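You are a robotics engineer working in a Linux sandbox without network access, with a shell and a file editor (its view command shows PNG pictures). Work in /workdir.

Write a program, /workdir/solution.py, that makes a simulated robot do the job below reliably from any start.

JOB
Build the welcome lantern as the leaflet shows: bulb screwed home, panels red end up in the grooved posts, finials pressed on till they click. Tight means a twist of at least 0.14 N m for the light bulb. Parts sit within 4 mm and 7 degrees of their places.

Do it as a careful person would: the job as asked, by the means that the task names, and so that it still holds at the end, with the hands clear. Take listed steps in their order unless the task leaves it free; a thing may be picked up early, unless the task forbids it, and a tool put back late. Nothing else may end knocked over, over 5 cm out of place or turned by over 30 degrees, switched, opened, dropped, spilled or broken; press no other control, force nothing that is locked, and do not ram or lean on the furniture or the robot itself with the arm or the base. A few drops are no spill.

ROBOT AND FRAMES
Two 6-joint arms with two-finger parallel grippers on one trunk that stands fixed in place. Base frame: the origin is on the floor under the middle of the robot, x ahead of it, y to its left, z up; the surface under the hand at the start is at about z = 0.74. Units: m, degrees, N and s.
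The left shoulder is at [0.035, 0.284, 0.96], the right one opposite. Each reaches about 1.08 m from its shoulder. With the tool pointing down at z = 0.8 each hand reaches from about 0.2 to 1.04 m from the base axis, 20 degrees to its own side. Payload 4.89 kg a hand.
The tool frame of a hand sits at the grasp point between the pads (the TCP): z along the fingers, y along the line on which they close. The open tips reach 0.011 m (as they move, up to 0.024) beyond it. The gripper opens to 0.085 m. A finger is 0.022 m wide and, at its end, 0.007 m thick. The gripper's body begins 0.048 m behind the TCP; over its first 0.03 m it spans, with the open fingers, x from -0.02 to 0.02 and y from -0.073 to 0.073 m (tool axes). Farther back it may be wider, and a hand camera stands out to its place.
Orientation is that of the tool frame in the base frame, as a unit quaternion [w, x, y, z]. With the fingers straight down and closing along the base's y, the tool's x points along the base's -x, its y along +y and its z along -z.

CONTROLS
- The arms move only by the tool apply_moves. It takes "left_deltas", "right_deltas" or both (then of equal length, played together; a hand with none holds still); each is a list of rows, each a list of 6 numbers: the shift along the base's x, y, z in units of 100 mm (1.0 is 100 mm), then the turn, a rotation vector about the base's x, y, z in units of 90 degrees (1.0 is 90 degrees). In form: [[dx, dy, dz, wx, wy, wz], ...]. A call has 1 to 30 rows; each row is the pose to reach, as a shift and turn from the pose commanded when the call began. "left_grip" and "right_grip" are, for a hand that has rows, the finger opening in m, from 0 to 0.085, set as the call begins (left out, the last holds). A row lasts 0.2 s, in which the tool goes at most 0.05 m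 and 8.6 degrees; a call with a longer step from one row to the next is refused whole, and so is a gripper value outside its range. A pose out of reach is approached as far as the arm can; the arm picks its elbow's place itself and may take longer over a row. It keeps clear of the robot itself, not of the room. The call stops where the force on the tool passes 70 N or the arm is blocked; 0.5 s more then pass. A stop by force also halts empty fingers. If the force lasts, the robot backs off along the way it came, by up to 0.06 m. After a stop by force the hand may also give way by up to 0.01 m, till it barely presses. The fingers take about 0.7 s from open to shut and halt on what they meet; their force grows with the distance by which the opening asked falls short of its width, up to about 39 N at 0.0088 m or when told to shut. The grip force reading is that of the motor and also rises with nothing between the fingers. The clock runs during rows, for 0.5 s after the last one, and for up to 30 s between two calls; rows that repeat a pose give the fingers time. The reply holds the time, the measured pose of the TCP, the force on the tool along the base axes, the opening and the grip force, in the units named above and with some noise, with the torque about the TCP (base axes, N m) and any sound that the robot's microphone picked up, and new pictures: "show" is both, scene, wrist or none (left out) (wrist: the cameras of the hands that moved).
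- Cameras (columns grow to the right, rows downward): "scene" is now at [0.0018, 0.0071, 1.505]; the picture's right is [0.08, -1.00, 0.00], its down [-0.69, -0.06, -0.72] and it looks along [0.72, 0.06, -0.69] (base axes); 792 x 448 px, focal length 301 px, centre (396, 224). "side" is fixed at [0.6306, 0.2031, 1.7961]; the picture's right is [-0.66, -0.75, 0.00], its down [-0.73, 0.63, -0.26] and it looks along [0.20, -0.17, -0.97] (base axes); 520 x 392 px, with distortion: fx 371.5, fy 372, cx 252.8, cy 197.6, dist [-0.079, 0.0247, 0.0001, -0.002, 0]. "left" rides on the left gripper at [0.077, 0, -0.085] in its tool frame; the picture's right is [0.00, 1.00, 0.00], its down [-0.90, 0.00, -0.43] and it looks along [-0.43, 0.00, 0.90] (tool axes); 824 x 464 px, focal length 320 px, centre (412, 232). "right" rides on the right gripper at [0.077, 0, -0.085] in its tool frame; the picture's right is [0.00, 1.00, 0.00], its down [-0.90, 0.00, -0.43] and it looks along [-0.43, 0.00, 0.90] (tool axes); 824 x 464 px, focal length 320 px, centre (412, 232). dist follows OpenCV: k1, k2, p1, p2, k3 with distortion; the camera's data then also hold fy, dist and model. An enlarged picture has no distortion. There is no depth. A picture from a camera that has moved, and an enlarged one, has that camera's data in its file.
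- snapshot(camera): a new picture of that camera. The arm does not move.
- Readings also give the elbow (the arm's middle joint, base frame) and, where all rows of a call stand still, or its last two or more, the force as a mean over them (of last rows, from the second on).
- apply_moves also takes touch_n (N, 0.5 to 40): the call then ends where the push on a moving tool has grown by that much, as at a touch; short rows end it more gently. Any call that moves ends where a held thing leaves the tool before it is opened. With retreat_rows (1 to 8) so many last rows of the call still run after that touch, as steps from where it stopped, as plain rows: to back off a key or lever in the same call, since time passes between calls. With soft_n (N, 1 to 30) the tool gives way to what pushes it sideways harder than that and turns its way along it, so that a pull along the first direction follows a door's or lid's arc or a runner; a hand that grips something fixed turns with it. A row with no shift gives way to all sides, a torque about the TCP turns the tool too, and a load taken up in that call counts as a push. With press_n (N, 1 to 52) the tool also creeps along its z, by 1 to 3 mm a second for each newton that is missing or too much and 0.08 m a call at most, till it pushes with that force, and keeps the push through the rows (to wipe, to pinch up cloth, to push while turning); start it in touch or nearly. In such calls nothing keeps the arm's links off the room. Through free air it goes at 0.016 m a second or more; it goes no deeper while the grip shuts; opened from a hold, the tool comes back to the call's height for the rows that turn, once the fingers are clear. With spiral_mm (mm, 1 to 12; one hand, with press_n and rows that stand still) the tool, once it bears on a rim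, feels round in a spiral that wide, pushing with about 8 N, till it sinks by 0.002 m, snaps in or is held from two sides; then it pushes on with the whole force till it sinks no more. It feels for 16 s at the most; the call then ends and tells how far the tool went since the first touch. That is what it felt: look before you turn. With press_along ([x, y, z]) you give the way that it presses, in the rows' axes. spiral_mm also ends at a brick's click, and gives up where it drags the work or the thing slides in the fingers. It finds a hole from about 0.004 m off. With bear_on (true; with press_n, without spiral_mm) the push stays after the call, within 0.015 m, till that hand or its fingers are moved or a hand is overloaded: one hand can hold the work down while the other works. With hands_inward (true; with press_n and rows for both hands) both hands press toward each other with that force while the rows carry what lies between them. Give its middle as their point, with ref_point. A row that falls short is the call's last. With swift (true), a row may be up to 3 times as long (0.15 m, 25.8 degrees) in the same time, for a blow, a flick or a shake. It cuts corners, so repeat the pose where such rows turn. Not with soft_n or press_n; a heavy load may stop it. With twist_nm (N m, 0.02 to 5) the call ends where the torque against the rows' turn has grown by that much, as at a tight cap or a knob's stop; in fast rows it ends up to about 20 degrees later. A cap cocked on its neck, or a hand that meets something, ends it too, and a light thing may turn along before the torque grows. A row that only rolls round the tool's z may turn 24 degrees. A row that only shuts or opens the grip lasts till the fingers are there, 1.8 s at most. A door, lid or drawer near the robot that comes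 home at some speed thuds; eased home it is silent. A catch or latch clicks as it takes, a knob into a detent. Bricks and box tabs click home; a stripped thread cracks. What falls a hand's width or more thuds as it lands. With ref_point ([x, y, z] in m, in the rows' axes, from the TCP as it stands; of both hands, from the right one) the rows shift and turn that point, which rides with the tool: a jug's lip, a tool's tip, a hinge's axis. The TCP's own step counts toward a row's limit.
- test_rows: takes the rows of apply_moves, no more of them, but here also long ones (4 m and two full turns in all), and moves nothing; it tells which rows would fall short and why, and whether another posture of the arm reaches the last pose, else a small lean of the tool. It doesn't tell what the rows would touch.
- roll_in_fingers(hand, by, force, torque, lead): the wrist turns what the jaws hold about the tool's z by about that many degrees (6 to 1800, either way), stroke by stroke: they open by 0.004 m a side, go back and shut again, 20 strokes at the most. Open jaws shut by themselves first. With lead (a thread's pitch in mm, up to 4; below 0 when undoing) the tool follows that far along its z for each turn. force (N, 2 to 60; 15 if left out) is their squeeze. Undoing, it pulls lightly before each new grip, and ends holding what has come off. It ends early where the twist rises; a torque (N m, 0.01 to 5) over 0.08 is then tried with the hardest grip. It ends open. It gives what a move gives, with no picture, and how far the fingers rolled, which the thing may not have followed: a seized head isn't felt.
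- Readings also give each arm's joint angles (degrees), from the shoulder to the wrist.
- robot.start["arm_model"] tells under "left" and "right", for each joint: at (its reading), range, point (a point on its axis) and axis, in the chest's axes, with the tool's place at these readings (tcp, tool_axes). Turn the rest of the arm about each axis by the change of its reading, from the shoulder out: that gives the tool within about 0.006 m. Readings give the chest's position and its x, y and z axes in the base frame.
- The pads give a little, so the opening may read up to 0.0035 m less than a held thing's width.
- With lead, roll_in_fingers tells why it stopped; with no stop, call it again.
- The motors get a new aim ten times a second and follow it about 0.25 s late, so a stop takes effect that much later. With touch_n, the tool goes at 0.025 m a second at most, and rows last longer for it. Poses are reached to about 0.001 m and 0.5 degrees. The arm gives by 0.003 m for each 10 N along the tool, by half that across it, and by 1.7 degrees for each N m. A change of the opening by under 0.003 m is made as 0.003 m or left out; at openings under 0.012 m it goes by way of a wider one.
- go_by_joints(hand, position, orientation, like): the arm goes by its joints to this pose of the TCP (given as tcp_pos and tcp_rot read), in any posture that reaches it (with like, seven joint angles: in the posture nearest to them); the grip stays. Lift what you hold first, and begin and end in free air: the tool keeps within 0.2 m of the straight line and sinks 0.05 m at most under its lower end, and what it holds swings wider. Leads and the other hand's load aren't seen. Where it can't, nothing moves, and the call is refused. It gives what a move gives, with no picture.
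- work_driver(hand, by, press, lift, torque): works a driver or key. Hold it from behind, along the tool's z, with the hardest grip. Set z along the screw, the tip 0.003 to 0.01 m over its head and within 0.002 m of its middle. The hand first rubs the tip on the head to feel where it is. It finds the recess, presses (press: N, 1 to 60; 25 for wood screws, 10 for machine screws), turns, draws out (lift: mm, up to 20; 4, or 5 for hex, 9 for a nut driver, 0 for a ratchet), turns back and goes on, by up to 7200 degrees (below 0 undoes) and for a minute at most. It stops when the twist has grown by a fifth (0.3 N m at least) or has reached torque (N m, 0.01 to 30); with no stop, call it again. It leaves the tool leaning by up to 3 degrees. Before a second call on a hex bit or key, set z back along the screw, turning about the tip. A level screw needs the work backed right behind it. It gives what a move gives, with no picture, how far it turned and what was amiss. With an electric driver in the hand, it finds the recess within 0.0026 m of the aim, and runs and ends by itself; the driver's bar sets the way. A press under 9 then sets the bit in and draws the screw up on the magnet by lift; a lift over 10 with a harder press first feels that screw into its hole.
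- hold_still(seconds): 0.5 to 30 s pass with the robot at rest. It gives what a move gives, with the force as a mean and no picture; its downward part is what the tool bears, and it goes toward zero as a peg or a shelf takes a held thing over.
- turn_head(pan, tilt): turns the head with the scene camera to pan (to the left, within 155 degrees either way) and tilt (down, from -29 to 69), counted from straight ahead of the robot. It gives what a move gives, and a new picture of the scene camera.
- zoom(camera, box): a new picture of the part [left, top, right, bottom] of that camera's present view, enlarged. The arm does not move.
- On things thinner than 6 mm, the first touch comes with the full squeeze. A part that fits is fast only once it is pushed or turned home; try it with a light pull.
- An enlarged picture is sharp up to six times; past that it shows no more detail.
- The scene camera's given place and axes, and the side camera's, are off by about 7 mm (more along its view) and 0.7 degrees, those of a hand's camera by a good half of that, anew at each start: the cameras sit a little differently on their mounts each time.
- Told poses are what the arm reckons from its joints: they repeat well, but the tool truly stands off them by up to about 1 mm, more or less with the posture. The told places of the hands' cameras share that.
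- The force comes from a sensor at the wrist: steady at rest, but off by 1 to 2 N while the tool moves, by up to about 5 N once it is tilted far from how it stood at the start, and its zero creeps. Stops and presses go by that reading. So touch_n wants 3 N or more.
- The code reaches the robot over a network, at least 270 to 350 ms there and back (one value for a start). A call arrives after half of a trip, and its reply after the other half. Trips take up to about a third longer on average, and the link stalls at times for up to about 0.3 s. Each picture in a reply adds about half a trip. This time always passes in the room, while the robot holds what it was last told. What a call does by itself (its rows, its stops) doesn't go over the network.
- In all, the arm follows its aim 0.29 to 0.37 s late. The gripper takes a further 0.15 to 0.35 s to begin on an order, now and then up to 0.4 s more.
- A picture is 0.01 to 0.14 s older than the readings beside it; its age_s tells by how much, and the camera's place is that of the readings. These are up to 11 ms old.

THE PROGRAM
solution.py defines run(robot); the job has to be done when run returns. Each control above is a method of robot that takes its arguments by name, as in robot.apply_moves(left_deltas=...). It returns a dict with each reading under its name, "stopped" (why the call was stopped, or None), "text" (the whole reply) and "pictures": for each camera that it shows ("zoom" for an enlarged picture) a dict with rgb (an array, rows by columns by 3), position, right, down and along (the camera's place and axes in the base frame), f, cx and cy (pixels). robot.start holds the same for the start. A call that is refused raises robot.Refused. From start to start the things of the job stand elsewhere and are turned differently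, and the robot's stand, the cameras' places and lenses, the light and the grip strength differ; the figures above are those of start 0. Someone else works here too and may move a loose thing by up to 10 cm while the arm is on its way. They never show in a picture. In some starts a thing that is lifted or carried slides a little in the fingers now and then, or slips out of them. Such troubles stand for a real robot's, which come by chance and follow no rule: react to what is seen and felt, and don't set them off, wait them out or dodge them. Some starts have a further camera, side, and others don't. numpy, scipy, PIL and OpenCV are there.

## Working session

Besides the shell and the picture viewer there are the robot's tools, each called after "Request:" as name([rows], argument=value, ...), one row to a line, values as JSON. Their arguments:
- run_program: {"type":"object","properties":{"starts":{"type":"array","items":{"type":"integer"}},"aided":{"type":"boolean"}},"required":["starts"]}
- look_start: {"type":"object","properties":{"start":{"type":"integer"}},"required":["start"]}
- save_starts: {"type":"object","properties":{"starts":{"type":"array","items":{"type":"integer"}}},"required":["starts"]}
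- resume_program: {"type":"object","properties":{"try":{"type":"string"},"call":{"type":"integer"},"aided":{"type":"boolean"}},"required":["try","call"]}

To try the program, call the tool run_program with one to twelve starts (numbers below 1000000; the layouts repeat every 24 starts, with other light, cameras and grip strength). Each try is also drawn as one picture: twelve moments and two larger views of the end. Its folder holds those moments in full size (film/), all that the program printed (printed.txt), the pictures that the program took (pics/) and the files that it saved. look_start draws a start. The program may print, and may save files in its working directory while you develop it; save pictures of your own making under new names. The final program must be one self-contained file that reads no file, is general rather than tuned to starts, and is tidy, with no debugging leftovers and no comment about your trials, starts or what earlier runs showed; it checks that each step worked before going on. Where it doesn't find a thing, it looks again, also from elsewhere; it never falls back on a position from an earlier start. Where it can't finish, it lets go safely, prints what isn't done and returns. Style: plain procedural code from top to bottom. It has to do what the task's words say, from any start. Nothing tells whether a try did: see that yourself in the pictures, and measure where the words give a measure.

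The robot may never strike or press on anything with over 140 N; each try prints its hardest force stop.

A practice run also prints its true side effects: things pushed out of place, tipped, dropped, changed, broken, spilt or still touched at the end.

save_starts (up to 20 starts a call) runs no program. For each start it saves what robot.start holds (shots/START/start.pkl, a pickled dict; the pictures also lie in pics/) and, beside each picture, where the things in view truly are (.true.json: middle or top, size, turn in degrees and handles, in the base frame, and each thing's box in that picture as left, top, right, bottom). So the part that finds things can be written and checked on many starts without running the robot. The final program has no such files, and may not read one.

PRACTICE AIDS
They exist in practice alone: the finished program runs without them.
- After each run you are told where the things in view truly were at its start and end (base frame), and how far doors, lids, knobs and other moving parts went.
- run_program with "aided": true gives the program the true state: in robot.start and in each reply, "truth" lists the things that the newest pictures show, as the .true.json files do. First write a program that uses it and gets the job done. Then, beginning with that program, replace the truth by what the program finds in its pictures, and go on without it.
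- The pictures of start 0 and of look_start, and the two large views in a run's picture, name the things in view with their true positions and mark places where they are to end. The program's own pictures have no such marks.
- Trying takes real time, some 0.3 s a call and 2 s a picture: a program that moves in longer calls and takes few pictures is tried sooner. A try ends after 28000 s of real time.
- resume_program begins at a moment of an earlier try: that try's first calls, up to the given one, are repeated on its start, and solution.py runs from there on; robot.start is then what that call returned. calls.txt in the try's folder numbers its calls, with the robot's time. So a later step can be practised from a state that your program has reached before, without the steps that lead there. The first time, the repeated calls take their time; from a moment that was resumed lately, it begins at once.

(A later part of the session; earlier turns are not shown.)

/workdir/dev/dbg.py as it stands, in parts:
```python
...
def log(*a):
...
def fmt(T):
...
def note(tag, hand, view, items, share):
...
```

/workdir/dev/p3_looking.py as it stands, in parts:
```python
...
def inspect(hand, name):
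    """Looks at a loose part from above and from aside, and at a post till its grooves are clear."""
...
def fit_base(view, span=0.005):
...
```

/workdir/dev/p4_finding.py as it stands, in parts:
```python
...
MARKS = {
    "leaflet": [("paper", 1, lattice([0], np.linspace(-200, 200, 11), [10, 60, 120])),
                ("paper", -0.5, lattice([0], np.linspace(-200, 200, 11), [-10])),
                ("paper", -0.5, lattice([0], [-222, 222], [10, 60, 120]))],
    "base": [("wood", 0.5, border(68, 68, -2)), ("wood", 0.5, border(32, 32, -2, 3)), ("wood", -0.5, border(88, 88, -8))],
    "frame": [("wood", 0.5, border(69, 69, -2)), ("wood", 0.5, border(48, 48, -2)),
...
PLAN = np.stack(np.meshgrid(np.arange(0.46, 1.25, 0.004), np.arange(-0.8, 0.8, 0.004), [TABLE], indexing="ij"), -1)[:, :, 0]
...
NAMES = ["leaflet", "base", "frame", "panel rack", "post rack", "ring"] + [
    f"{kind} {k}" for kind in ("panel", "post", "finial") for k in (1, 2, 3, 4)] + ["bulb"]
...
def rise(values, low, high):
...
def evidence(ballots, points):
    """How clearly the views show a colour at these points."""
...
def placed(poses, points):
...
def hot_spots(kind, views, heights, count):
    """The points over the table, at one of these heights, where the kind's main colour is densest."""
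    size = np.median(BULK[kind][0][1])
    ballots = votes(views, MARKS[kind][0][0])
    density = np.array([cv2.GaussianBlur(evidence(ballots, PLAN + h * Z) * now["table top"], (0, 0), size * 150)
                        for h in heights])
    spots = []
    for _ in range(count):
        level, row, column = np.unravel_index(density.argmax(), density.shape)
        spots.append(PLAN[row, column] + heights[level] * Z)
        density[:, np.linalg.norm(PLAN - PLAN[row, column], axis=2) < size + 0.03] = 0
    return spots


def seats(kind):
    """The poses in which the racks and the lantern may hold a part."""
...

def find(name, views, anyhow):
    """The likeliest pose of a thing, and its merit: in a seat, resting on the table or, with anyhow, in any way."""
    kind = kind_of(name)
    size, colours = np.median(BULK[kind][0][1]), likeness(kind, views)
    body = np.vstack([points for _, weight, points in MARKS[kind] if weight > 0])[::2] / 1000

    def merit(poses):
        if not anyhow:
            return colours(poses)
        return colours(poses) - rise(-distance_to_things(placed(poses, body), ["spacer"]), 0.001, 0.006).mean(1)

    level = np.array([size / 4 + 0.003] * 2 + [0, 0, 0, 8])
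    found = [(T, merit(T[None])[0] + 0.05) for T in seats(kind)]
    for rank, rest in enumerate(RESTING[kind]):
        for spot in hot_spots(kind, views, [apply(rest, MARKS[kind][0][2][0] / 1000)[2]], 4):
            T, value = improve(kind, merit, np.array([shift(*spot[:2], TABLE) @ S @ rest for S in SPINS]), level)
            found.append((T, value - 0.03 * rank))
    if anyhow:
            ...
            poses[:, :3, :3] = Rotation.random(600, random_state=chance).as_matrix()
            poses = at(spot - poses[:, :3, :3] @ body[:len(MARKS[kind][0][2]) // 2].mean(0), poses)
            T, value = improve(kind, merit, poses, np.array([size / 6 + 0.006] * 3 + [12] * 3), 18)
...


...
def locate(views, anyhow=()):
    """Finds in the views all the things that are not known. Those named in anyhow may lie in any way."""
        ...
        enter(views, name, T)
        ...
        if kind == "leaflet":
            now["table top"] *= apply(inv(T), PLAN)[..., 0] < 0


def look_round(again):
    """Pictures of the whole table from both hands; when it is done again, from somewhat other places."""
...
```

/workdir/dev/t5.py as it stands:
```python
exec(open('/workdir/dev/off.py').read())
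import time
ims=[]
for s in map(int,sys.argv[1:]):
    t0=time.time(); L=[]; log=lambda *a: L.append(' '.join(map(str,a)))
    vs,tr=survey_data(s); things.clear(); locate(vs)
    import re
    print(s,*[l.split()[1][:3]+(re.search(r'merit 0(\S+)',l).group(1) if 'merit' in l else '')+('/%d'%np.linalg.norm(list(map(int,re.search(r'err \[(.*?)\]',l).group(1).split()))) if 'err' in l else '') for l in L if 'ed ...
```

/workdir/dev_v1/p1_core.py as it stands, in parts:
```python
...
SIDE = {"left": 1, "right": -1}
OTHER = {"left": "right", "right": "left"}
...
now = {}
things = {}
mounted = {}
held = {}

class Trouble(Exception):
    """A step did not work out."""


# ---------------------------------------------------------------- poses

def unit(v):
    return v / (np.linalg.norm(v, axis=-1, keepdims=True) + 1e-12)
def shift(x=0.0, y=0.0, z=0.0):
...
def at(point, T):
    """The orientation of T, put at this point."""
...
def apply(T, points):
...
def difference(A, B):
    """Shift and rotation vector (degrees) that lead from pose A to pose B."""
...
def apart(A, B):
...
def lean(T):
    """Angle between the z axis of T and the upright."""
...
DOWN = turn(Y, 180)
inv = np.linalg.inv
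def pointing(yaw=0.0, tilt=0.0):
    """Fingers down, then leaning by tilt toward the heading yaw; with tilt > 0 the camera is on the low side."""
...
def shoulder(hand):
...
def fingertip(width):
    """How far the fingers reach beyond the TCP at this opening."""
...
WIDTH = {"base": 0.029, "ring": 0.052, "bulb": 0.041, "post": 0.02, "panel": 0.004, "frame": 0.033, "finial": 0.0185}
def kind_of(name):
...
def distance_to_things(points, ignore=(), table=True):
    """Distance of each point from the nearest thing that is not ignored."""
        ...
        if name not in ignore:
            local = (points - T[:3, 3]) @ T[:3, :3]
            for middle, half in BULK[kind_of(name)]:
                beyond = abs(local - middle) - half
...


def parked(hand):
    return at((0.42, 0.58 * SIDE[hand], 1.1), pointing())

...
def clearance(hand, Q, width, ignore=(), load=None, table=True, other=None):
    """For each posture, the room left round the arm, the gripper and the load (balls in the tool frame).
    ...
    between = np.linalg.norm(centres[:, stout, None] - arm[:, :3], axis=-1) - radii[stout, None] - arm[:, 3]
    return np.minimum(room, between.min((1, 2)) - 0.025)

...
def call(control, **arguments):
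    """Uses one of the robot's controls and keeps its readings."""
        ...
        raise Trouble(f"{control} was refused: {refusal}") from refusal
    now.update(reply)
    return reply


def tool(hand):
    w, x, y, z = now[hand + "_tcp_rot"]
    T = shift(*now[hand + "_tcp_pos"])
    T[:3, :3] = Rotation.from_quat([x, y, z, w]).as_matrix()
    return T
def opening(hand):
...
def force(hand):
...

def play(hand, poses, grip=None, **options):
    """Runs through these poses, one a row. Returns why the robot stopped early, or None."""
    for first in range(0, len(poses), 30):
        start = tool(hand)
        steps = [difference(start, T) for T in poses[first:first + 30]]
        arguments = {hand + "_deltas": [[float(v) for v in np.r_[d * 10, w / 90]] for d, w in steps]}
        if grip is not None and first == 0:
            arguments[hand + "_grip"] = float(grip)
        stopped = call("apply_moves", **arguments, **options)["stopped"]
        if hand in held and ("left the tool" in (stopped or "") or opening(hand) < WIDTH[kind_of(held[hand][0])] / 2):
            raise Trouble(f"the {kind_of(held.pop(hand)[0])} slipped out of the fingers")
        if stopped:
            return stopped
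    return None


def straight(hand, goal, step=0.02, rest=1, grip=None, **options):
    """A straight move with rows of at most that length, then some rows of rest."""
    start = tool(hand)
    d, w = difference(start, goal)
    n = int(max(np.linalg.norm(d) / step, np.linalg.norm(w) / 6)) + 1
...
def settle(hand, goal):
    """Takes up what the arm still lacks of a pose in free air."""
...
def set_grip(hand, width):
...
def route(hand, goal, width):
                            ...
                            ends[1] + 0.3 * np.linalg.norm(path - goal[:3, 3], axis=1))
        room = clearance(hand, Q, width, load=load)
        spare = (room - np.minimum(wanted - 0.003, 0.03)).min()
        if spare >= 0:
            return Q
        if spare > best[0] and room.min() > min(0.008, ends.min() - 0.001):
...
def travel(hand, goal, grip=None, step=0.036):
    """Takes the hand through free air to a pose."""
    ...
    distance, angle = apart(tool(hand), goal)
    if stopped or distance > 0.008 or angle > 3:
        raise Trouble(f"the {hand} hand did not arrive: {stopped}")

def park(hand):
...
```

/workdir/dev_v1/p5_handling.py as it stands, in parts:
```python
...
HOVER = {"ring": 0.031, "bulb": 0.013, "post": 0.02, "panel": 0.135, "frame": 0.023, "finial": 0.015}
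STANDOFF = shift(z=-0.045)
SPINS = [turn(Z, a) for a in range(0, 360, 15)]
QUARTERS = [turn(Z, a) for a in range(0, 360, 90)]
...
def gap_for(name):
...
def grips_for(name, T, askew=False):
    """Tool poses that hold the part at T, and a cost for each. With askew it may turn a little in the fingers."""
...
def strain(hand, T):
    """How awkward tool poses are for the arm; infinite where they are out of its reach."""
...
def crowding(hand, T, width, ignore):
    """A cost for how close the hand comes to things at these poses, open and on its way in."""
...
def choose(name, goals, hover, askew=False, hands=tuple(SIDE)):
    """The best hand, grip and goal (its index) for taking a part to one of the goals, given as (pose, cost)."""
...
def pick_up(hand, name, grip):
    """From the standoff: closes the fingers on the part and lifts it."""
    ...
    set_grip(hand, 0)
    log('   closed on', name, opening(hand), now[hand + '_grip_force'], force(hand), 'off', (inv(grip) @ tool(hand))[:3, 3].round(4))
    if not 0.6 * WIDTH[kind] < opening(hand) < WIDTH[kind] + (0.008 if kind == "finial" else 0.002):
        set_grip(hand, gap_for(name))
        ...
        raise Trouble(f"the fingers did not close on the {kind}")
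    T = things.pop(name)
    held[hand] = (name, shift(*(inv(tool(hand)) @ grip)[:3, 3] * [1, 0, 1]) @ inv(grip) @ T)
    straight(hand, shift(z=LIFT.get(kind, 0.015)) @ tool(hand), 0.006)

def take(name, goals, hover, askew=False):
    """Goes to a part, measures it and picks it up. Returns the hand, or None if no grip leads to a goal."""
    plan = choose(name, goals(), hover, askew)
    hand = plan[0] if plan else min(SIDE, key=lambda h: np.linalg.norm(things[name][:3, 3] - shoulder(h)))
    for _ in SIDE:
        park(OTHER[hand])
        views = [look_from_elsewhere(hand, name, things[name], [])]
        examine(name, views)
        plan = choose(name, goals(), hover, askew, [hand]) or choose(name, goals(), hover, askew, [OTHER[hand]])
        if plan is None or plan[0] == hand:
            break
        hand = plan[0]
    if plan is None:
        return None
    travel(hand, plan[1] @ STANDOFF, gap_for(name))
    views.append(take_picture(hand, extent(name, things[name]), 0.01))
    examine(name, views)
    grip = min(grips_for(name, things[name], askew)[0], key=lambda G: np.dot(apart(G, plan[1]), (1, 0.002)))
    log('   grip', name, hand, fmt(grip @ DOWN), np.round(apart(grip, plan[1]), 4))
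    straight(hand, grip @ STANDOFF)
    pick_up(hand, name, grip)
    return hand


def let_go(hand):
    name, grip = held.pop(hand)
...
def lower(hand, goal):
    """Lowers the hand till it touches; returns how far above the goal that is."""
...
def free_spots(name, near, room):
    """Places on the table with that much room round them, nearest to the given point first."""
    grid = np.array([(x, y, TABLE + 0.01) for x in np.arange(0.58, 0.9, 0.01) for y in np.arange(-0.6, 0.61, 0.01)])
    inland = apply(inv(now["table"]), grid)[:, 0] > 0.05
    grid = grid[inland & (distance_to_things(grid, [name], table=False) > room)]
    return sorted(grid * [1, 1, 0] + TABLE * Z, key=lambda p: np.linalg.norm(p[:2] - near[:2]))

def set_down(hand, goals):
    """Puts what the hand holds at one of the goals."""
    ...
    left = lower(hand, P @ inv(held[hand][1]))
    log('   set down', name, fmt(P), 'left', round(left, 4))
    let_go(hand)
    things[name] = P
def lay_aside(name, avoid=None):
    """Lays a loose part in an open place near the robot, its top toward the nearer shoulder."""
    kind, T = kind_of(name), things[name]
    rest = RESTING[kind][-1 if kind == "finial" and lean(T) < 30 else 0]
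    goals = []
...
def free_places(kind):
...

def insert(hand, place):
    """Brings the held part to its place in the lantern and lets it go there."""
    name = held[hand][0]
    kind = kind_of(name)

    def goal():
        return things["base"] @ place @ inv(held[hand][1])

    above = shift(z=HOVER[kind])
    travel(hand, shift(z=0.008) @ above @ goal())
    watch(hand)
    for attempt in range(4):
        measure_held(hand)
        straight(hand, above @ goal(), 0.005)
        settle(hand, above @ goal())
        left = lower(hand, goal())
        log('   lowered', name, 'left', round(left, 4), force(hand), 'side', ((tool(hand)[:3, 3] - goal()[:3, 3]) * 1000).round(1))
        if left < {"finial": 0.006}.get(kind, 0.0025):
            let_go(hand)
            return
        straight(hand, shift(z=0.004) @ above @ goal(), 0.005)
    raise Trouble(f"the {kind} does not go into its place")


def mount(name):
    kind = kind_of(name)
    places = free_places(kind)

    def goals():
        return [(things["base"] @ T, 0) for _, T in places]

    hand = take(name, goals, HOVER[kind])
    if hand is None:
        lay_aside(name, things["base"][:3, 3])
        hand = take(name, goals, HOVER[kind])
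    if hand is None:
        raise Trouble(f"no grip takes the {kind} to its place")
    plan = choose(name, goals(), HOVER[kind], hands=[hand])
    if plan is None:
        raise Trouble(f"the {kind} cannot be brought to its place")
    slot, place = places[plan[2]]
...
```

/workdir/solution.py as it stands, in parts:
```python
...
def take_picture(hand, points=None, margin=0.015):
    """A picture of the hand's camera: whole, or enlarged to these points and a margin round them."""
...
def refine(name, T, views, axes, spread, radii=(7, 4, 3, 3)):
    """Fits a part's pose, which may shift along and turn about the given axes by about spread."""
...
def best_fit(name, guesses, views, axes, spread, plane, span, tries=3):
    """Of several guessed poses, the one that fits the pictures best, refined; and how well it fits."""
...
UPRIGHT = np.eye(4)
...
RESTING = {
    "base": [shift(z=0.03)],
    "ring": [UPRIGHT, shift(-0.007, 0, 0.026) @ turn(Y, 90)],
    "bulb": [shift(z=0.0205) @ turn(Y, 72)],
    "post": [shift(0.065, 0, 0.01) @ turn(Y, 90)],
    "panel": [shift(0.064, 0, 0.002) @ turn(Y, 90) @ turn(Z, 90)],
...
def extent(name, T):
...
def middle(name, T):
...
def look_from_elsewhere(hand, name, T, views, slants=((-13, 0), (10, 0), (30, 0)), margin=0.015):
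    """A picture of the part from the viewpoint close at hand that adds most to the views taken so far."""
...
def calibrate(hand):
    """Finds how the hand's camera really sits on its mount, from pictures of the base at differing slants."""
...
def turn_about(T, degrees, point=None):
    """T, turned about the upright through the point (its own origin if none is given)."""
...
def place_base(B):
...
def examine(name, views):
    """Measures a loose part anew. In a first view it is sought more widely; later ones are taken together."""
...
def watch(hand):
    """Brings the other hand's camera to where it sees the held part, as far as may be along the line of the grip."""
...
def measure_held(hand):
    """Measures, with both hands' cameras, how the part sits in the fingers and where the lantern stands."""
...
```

View /workdir/pics/m.png

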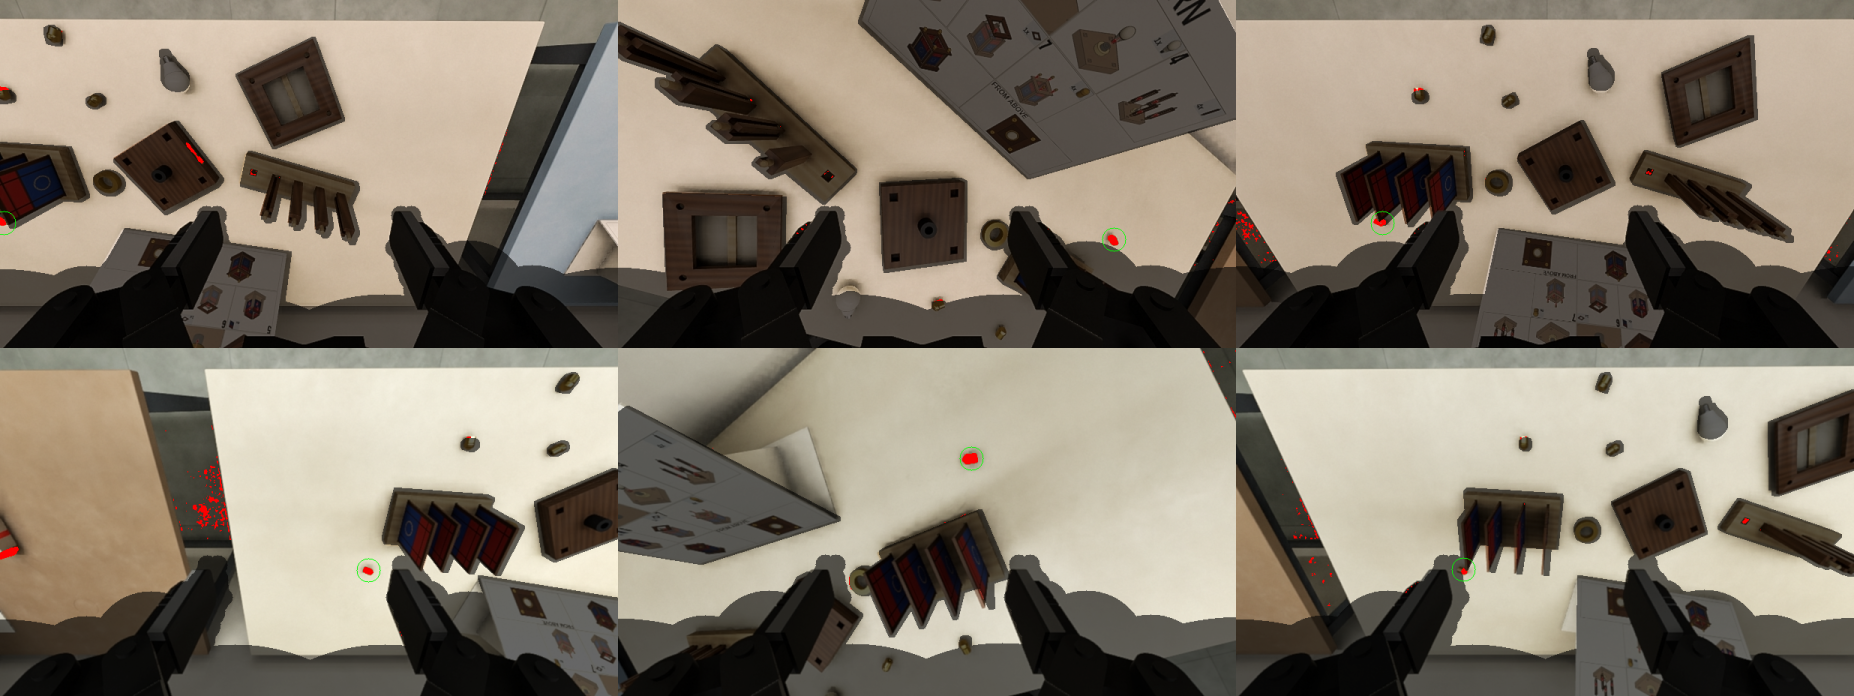

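```bash
cd /workdir && python3 - <<'E'
s=open('dev/p4_finding.py').read()
s=s.replace('''            now["table top"] *= apply(inv(T), PLAN)[..., 0] < 0
''','''            local = apply(inv(T), PLAN)
            now["table top"] *= (local[..., 0] < 0) | (abs(local[..., 1]) > 0.26)
''')
s=s.replace('''        if not anyhow:
            return colours(poses)
        return colours(poses) - rise(-distance_to_things(placed(poses, body), ["spacer"]), 0.001, 0.006).mean(1)
''','''        depth = -distance_to_things(placed(poses, body), ["spacer"], table=anyhow)
        return colours(poses) - 0.6 * rise(depth, 0.001, 0.006).mean(1)
''')
s=s.replace('''    body = np.vstack([points for _, weight, points in MARKS[kind] if weight > 0])[::2] / 1000
''','''    body = np.vstack([points for _, weight, points in MARKS[kind] if weight > 0]) / 1000
    body = body[::len(body) // 12]
''')
s=s.replace("@ body[:len(MARKS[kind][0][2]) // 2].mean(0), poses)","@ MARKS[kind][0][2].mean(0) / 1000, poses)")
s=s.replace('''    found = [(T, merit(T[None])[0] + 0.05) for T in seats(kind)]''','''    found = [(T, colours(T[None])[0] + 0.05) for T in seats(kind) if vacant(kind, T)]''')
s=s.replace('''def find(name, views, anyhow):''','''def vacant(kind, T):
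    return all(np.linalg.norm(middle(name, U) - middle(kind, T)) > 0.015
               for name, U in things.items() if kind_of(name) == kind)


def find(name, views, anyhow):''')
s=s.replace('''    density = np.array([cv2.GaussianBlur(evidence(ballots, PLAN + h * Z) * now["table top"], (0, 0), size * 150)
                        for h in heights])
''','''    density = [(evidence(ballots, PLAN + h * Z) - 0.25) * now["table top"] for h in heights]
    density = np.array([cv2.GaussianBlur(np.maximum(d, 0), (0, 0), size * 150) for d in density])
''')
s=s.replace("/ 1000)[2]], 4):","/ 1000)[2]], 5):")
open('dev/p4_finding.py','w').write(s)

s=open('dev/p1_core.py').read()
s=s.replace('''            local = (points - T[:3, 3]) @ T[:3, :3]
''','''            local = (points - T[:3, 3]) @ T[:3, :3]
''')
s=s.replace("between.min((1, 2)) - 0.025)","between.min((1, 2)) - 0.05)")
s=s.replace('''    now.update(reply)
    return reply
''','''    now.update(reply)
    now["clicked"] = now.get("clicked") or any(word in reply["text"] for word in ("heard: snap", "heard: click"))
    if 'heard' in reply['text'] or reply['stopped'] and 'touch' not in reply['stopped']: log('      >', control, now['t'], reply['stopped'], [l for l in reply['text'].split('\\n') if 'heard' in l]) #D
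    if 'out of reach' in reply['text']: log('      >', [l[:200] for l in reply['text'].split('\\n') if 'out of reach' in l]) #D
    return reply
''')
old=s[s.index('def play('):s.index('def straight(')]
new='''def play(hand, poses, grip=None, **options):
    """Runs through these poses, one a row. Returns why the robot stopped early, or None."""
    for first in range(0, len(poses), 30):
        start = tool(hand)
        steps = [difference(start, T) for T in poses[first:first + 30]]
        arguments = {hand + "_deltas": [[float(v) for v in np.r_[d * 10, w / 90]] for d, w in steps]}
        if grip is not None and first == 0:
            arguments[hand + "_grip"] = float(grip)
        stopped = call("apply_moves", **arguments, **options)["stopped"]
        if hand in held and ("left the tool" in (stopped or "") or opening(hand) < WIDTH[kind_of(held[hand][0])] / 2):
            log('SLIP', held[hand][0], 'at', fmt(tool(hand) @ held[hand][1]), 'after', round(now['t'] - now['t grip'], 1), 's') #D
            raise Trouble(f"the {kind_of(held.pop(hand)[0])} slipped out of the fingers")
        if "would meet the other arm" in now["text"]:
            raise InTheWay("the arms are in each other's way")
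        if stopped:
            return stopped
    return None


'''
s=s.replace(old,new)
s=s.replace('''class Trouble(Exception):
    """A step did not work out."""
''','''class Trouble(Exception):
    """A step did not work out."""


class InTheWay(Trouble):
    """The robot held an arm back from the other one."""
''')
s=s.replace('''        room = clearance(hand, Q, width, load=load)
        spare''','''        room = clearance(hand, Q, width, load=load)
        if back and hand in held and inland(path).min() < min(inland(path[[0, -1]]).min(), 0.08):
            continue
        spare''')
s=s.replace('''def parked(hand):''','''def inland(points):
    """How far points are behind the table's front edge."""
    return apply(inv(now["table"]), points)[..., 0]


def parked(hand):''')
s=s.replace('''    if stopped or distance > 0.008 or angle > 3:
''','''    if stopped or distance > 0.008 or angle > 3:
''')
open('dev/p1_core.py','w').write(s)

s=open('dev/p5_handling.py').read()
s=s.replace("""'off', (inv(grip) @ tool(hand))[:3, 3].round(4))\n""","""'off', (inv(grip) @ tool(hand))[:3, 3].round(4)); now['t grip'] = now['t'] #D\n""")
s=s.replace('''    T = things.pop(name)
    held[hand]''','''    T = now["taken from"] = things.pop(name)
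    held[hand]''')
old=s[s.index('def take('):s.index('def let_go(')]
new='''def take(name, goals, hover, askew=False):
    """Goes to a part, measures it and picks it up. Returns the hand, or None if no grip leads to a goal."""
    plan = choose(name, goals(), hover, askew)
    hand = plan[0] if plan else min(SIDE, key=lambda h: np.linalg.norm(things[name][:3, 3] - shoulder(h)))
    for _ in SIDE:
        views = inspect(hand, name)
        plan = choose(name, goals(), hover, askew, [hand]) or choose(name, goals(), hover, askew, [OTHER[hand]])
        if plan is None or plan[0] == hand:
            break
        hand = plan[0]
    if plan is None:
        return None
    park(OTHER[hand])
    travel(hand, plan[1] @ STANDOFF, gap_for(name))
    views.append(take_picture(hand, extent(name, things[name])))
    examine(name, views)
    grip = min(grips_for(name, things[name], askew)[0], key=lambda G: np.dot(apart(G, plan[1]), (1, 0.002)))
    log('   grip', name, hand, fmt(grip @ DOWN), np.round(apart(grip, plan[1]), 4)) #D
    straight(hand, grip @ STANDOFF)
    pick_up(hand, name, grip)
    return hand


'''
s=s.replace(old,new)
s=s.replace('''    inland = apply(inv(now["table"]), grid)[:, 0] > 0.05
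    grid = grid[inland & (distance_to_things(grid, [name], table=False) > room)]
''','''    grid = grid[(inland(grid) > 0.07) & (distance_to_things(grid, [name], table=False) > room)]
''')
s=s.replace("'left', round(left, 4))\n    let_go","'left', round(left, 4)) #D\n    let_go")
s=s.replace('''    rest = RESTING[kind][-1 if kind == "finial" and lean(T) < 30 else 0]''','''    rest = RESTING[kind][-1 if kind == "frame" or kind == "finial" and lean(T) < 30 else 0]''')
old=s[s.index('def insert('):]
new='''def insert(hand, place):
    """Brings the held part to its place in the lantern and lets it go there."""
    name = held[hand][0]
    kind = kind_of(name)

    def goal():
        return things["base"] @ place @ inv(held[hand][1])

    above = shift(z=HOVER[kind])
    travel(hand, shift(z=0.008) @ above @ goal())
    for x, y in AIMS:
        if apart(tool(OTHER[hand]), parked(OTHER[hand]))[0] < 0.02:
            watch(hand)
        measure_held(hand)
        aim = shift(x, y) @ goal()
        for _ in range(2):
            try:
                straight(hand, above @ aim, 0.005)
                settle(hand, above @ aim)
                left = lower(hand, aim)
                break
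            except InTheWay:
                straight(hand, shift(z=0.004) @ above @ aim, 0.005)
                park(OTHER[hand])
                left = 1
        log('   lowered', name, 'left', round(left, 4), force(hand), 'side', ((tool(hand)[:3, 3] - aim[:3, 3]) * 1000).round(1)) #D
        if left < (0.006 if kind == "finial" else 0.003):
            let_go(hand)
            return
        straight(hand, shift(z=0.004) @ above @ aim, 0.005)
    raise Trouble(f"the {kind} does not go into its place")


def seat_of(name):
    """The free place in the lantern in which the part sits, as (slot, pose in the base's frame), or None."""
    kind = kind_of(name)
    for slot, place in free_places(kind):
        offset, angle = difference(things["base"] @ place, things[name])
        if np.linalg.norm(offset[:2]) < 0.003 and abs(offset[2]) < SEATED[kind] and np.linalg.norm(angle) < 9:
            return slot, place
    return None


def check_seated(hand, name):
    """Looks whether a part that was let go sits in its place, and notes it as mounted."""
    points = extent(name, things[name])
    views = [take_picture(h, points) for h in SIDE if h == hand or apart(tool(h), parked(h))[0] > 0.02]
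    for view in views:
        del view["around"][name]
    fits = [refine(name, things[name], [view], UPRIGHT, (0.001, 0.001, 0.0005, 1, 1, 1), (10, 6, 3, 3)) for view in views]
    for view, fit in zip(views, fits): note('seated ' + name, view['hand'], view, [(name, fit[0])], fit[1]) #D
    T, share = max(fits, key=lambda fit: fit[1])
    seat = seat_of(name)
    if share < 0.5 or seat is None or apart(T, things[name])[0] > 0.004:
        del things[name]
        raise Trouble(f"the {kind_of(name)} does not sit in its place")
    mounted[name] = seat
    place_base(things["base"])


def mount(name):
    kind = kind_of(name)
    places = free_places(kind)

    def goals():
        return [(things["base"] @ T, 0) for _, T in places]

    hand = take(name, goals, HOVER[kind])
    if hand is None:
        lay_aside(name, things["base"][:3, 3])
        hand = take(name, goals, HOVER[kind])
    if hand is None:
        raise Trouble(f"no grip takes the {kind} to its place")
    plan = choose(name, goals(), HOVER[kind], hands=[hand])
    if plan is None:
        raise Trouble(f"the {kind} cannot be brought to its place")
    insert(hand, places[plan[2]][1])
    check_seated(hand, name)
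'''
s=s.replace(old,new)
s=s.replace('''STANDOFF = shift(z=-0.045)
''','''# How far from its final height a part may be when it counts as put in.
SEATED = {"ring": 0.004, "bulb": 0.005, "post": 0.004, "panel": 0.004, "frame": 0.004, "finial": 0.007}
# Where a part is aimed, beside its measured place, in one attempt after the other.
AIMS = [(0, 0), (0, 0), (0.0008, 0), (0, 0.0008), (-0.0008, 0), (0, -0.0008), (0, 0)]
STANDOFF = shift(z=-0.045)
''')
open('dev/p5_handling.py','w').write(s)
E
cat > dev/p7_job.py <<'E'


# ---------------------------------------------------------------- the steps of the job

ORDER = ("ring", "bulb", "post", "panel", "frame", "finial")
SMALL = ("ring", "bulb", "finial")
BUILDING_SPOT = np.array([0.71, 0.0])


def upright_tool(point, name, width):
    """The hand and the pose, fingers straight down, that suit this point over a mounted part best."""
    best = (np.inf, None, None)
    for hand in SIDE:
        poses = np.array([at(point, pointing(yaw)) for yaw in range(-90, 91, 15)])
        costs = strain(hand, poses) + strain(hand, shift(z=0.04) @ poses) + crowding(hand, poses, width, [name])
        if costs.min() < best[0]:
            best = (costs.min(), hand, poses[costs.argmin()])
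    if best[1] is None:
        raise Trouble(f"the {kind_of(name)} is out of reach")
    park(OTHER[best[1]])
    return best[1:]


def find_base_again(hand):
    """Measures the base after it was handled, which may have turned it."""
    B = things["base"]
    view = look_from_elsewhere(hand, "base", B, [])
    B, share = best_fit("base", [turn_about(B, a) for a in sorted(range(-32, 33, 4), key=abs)], [view], UPRIGHT,
                        (0.01, 0.01, 0, 0, 0, 5), (X, Y), 0.012)
    note('base again', hand, view, [('base', B)], share) #D
    if share < 0.55:
        del things["base"]
        raise Trouble("the base is not where it was seen")
    place_base(B)


def bring_base_near():
    """Sets the base where both hands reach all round the lantern."""
    small = {name: things.pop(name) for name in list(things) if kind_of(name) in SMALL}
    spots = free_spots("base", BUILDING_SPOT, 0.12)
    things.update(small)
    if not spots or farthest(spots[0]) > farthest(things["base"][:3, 3]) - 0.02:
        return
    for name, T in small.items():
        if np.linalg.norm((middle(name, T) - spots[0])[:2]) < 0.135:
            lay_aside(name, spots[0])
    goals = [(at(spots[0] + 0.03 * Z, things["base"]), 0)]
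    hand = take("base", lambda: goals, 0.015)
    if hand is not None:
        set_down(hand, goals)
        find_base_again(hand)


def farthest(point):
    return max(np.linalg.norm((point - shoulder(hand))[:2]) for hand in SIDE)


def bulb_height(hand):
    """How far the middle of the globe is above the base."""
    T = things["bulb"]
    view = look_from_elsewhere(hand, "bulb", T, [], SLANTED)
    seat = mounted.pop("bulb")
    place_base(things["base"])
    B, _ = fit_base(dict(view, around={}), 0.003)
    T, share = best_fit("bulb", [B @ shift(z=0.062)], [dict(view, around={"base": B})], UPRIGHT,
                        (0.0003, 0.0003, 0.005, 0, 0, 0), (Z, 0 * Z), 0.008)
    note('bulb height', hand, view, [('bulb', T)], share); log('   bulb height', T[2, 3] - B[2, 3]) #D
    mounted["bulb"] = seat
    place_base(things["base"])
    return T[2, 3] - B[2, 3]


def tighten_bulb():
    """Screws the bulb in till it is tight, and looks whether it has gone down all the way."""
    hand, G = upright_tool(things["bulb"][:3, 3] + 0.004 * Z, "bulb", 0.06)
    travel(hand, shift(z=0.045) @ G, 0.06)
    straight(hand, shift(z=0.02) @ G)
    settle(hand, shift(z=0.02) @ G)
    stopped = straight(hand, G, 0.004, touch_n=6)
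    for _ in range(5):
        stopped = stopped or call("roll_in_fingers", hand=hand, by=600, force=15, torque=0.22, lead=2.8)["stopped"]
    sunk = G[2, 3] - tool(hand)[2, 3]
    log('   screwed', stopped, sunk) #D
    straight(hand, shift(z=0.05) @ tool(hand), grip=0.06)
    find_base_again(hand)
    height = bulb_height(hand)
    mounted["bulb"] = (0, shift(z=height))
    place_base(things["base"])
    if "hold nothing" in (stopped or ""):
        del mounted["bulb"], things["bulb"]
        place_base(things["base"])
    if "torque asked for" not in (stopped or "") or height > 0.0635:
        raise Trouble("the bulb is not screwed home")


def press_finial(name):
    """Presses a finial with the shut fingertips, harder and harder, till it clicks."""
    hand, G = upright_tool(things[name][:3, 3] + (0.025 + fingertip(0)) * Z, name, 0)
    travel(hand, shift(z=0.03) @ G, 0)
    set_grip(hand, 0)
    now["clicked"] = False
    high = lower(hand, G)
    for push in (12, 20, 28, 36, 44, 52, 52):
        if now["clicked"] or not -0.003 < high < 0.007:
            break
        play(hand, [tool(hand)] * 4, press_n=push)
    log('   pressed', name, 'first touch', round(high, 4), 'push', push, 'now', round(tool(hand)[2, 3] - G[2, 3], 4), now['clicked']) #D
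    home = now["clicked"] or -0.003 < high < 0.007 and tool(hand)[2, 3] - G[2, 3] < 0.0008
    straight(hand, shift(z=0.03) @ G, 0.006)
    if not home:
        del mounted[name], things[name]
        place_base(things["base"])
        raise Trouble("a finial did not click")


def get_to_know_the_table():
    views = look_round(now["rounds"] > 0)
    now["rounds"] += 1
    things.clear()
    locate(views)
    for hand in SIDE:
        calibrate(hand)
    B = things["base"]
    things.clear()
    locate(views)
    if apart(B, things["base"])[0] < 0.01:
        place_base(B)


def look_again():
    """Finds what is lost, and the small loose parts, which may have been pushed."""
    views = look_round(True)
    lost = [name for name in NAMES if name not in things]
    for name in [name for name in things if kind_of(name) in SMALL and name not in mounted]:
        del things[name]
    locate(views, lost)
    place_base(things["base"])


def next_step(done):
    """The next thing to do, as (title, function, arguments); None when all is done."""
    if "survey" not in done:
        return "survey", get_to_know_the_table, ()
    if any(name not in things for name in NAMES):
        return "search", look_again, ()
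    if "base" not in done and not mounted and farthest(things["base"][:3, 3]) > 0.79:
        return "base", bring_base_near, ()
    for kind in ORDER:
        now["turn"] = kind
        names = [name for name in NAMES if kind_of(name) == kind]
        for name in names:
            if name not in mounted and seat_of(name):
                mounted[name] = seat_of(name)
                place_base(things["base"])
            if name in mounted and f"{name} fast" not in done and kind in ("bulb", "finial"):
                return (f"{name} fast", tighten_bulb, ()) if kind == "bulb" else (f"{name} fast", press_finial, (name,))
        for name in names:
            if name not in mounted:
                return name, mount, (name,)
    return None


def come_clear():
    """After a trouble: puts back what a hand holds, and draws both hands away."""
    for hand in list(held):
        try:
            park(OTHER[hand])
            set_down(hand, [(now["taken from"], 0)])
        except Trouble:
            if hand in held:
                straight(hand, shift(z=-0.2) @ tool(hand), 0.005, touch_n=5)
                name = held[hand][0]
                let_go(hand)
                del things[name]
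    for hand in SIDE:
        try:
            park(hand)
        except Trouble:
            straight(hand, tool(hand) @ STANDOFF, 0.008, touch_n=10)


def run(robot):
    now.update(robot.start, robot=robot, rounds=0)
    done, setbacks = set(), 0
    while setbacks < 7 and (step := next_step(done)):
        title, action, arguments = step
        log('=====', title, now['t']) #D
        try:
            action(*arguments)
            done.add(title)
            setbacks *= title == "search"
        except Trouble as trouble:
            print(f"{title}: {trouble}")
            log('TROUBLE', title, trouble); call('zoom', camera='scene', box=[236, 90, 556, 290]) #D
            setbacks += 1
            come_clear()
    come_clear()
    call('zoom', camera='scene', box=[296, 140, 496, 280]) #D
    undone = [name for name in NAMES if kind_of(name) in ORDER
              and (name not in mounted or kind_of(name) in ("bulb", "finial") and f"{name} fast" not in done)]
    print("Not done: " + ", ".join(undone) if undone else "The lantern is built.")
E
cat > dev/build.sh <<'E'
#!/bin/bash
# usage: dev/build.sh [eN ...]  -> pieces + dbg + experiments;  dev/build.sh final -> pieces without the lines marked #D
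cd /workdir
if [ "$1" = final ]; then cat dev/p[0-9]_*.py | grep -v '#D$' > solution.py
else cat dev/p[0-9]_*.py dev/dbg.py $(for e in "$@"; do echo dev/$e.py; done) > solution.py; fi
python3 -c "import ast;ast.parse(open('solution.py').read())"
E
python3 dev/t5.py 24 29 32 35 | sed 's/ pan\/[0-9]*//g; s/ pos\/[0-9]*//g'; dev/build.sh; python3 -m pyflakes solution.py 2>&1 | head
```

```text
24 lea.57 bas.88/1 fra.86/3 pan.74 pos.67 rin.63/4 fin.81/3 fin.81/1 fin.80/4 fin.79/4 bul.66/8 10s
29 lea.49 bas.86/2 fra.86/4 pan.74 pos.70 rin.46/7 fin.80/3 fin.79/4 fin.79/5 fin.78/4 bul.61/6 9s
32 lea.51 bas.76/13 fra.77/6 pan.52 pos.58 rin.57/10 fin.77/10 fin.69/9 fin.55/10 fin.51/9 bul.58/10 9s
35 lea.55 bas.87/1 fra.86/1 pan.73 pos.70 rin.89/1 fin.84/2 fin.82/3 fin.78/1 fin.78/3 bul.73/9 10s
python3.13: No module named pyflakes
```

```bash
cd /workdir && ls -la . dev && cat dev/build.sh && wc -l dev/p*.py
```

```text
.:
total 124
drwxr-xr-x  8 agent agent  4096 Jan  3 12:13 .
drwxr-xr-x 22 root  root   4096 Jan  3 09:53 ..
drwxr-xr-x  2 agent agent  4096 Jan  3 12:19 dev
drwxr-xr-x  2 agent agent  4096 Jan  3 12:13 dev_v1
drwxr-xr-x  2 agent agent  4096 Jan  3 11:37 pics
drwxr-xr-x 36 agent agent  4096 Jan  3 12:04 runs
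drwxr-xr-x 14 agent agent  4096 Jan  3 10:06 shots
-rw-r--r--  1 agent agent 84007 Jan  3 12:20 solution.py
drwxr-xr-x  3 agent agent  4096 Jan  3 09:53 start0
-rw-r--r--  1 agent agent   550 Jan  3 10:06 tools.py

dev:
total 232
drwxr-xr-x 2 agent agent  4096 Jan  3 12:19 .
drwxr-xr-x 8 agent agent  4096 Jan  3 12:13 ..
-rwxr-xr-x 1 agent agent   379 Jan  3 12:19 build.sh
-rw-r--r-- 1 agent agent  3114 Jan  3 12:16 dbg.py
-rw-r--r-- 1 agent agent  1690 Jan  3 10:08 e1.py
-rw-r--r-- 1 agent agent  4497 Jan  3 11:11 e10.py
-rw-r--r-- 1 agent agent   578 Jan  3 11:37 e11.py
-rw-r--r-- 1 agent agent   509 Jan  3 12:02 e12.py
-rw-r--r-- 1 agent agent  1561 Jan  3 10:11 e2.py
-rw-r--r-- 1 agent agent  1854 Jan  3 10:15 e3.py
-rw-r--r-- 1 agent agent   680 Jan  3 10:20 e4.py
-rw-r--r-- 1 agent agent  4507 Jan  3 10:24 e5.py
-rw-r--r-- 1 agent agent  1884 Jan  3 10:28 e6.py
-rw-r--r-- 1 agent agent   411 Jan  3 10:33 e7.py
-rw-r--r-- 1 agent agent  2555 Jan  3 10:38 e8.py
-rw-r--r-- 1 agent agent  1367 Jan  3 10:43 e9.py
-rw-r--r-- 1 agent agent  1146 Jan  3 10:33 ecommon.py
-rw-r--r-- 1 agent agent  3149 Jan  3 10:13 fit0.py
-rw-r--r-- 1 agent agent   176 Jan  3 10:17 k0l.npy
-rw-r--r-- 1 agent agent   176 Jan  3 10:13 k0r.npy
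-rw-r--r-- 1 agent agent  2770 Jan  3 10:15 lib0.py
-rw-r--r-- 1 agent agent  1085 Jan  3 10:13 m1.py
-rw-r--r-- 1 agent agent  1316 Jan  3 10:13 m2.py
-rw-r--r-- 1 agent agent  3161 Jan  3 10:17 m3.py
-rw-r--r-- 1 agent agent  2570 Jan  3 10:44 m4.py
-rw-r--r-- 1 agent agent  2161 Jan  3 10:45 m5.py
-rw-r--r-- 1 agent agent  1689 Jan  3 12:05 off.py
-rw-r--r-- 1 agent agent 15474 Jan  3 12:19 p1_core.py
-rw-r--r-- 1 agent agent 16593 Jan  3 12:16 p2_vision.py
-rw-r--r-- 1 agent agent 12178 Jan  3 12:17 p3_looking.py
-rw-r--r-- 1 agent agent 14563 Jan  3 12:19 p4_finding.py
-rw-r--r-- 1 agent agent 14133 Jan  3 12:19 p5_handling.py
-rw-r--r-- 1 agent agent  7952 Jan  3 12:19 p7_job.py
-rw-r--r-- 1 agent agent  1575 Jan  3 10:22 t1.py
-rw-r--r-- 1 agent agent  1271 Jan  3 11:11 t2.py
-rw-r--r-- 1 agent agent  1157 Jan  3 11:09 t3.py
-rw-r--r-- 1 agent agent   832 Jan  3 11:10 t4.py
-rw-r--r-- 1 agent agent   491 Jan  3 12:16 t5.py
-rw-r--r-- 1 agent agent   827 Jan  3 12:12 t6.py
-rw-r--r-- 1 agent agent  1695 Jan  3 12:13 t7.py
#!/bin/bash
# usage: dev/build.sh [eN ...]  -> pieces + dbg + experiments;  dev/build.sh final -> pieces without the lines marked #D
cd /workdir
if [ "$1" = final ]; then cat dev/p[0-9]_*.py | grep -v '#D$' > solution.py
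else cat dev/p[0-9]_*.py dev/dbg.py $(for e in "$@"; do echo dev/$e.py; done) > solution.py; fi
python3 -c "import ast;ast.parse(open('solution.py').read())"
  366 dev/p1_core.py
  322 dev/p2_vision.py
  246 dev/p3_looking.py
  269 dev/p4_finding.py
  295 dev/p5_handling.py
  201 dev/p7_job.py
 1699 total
```

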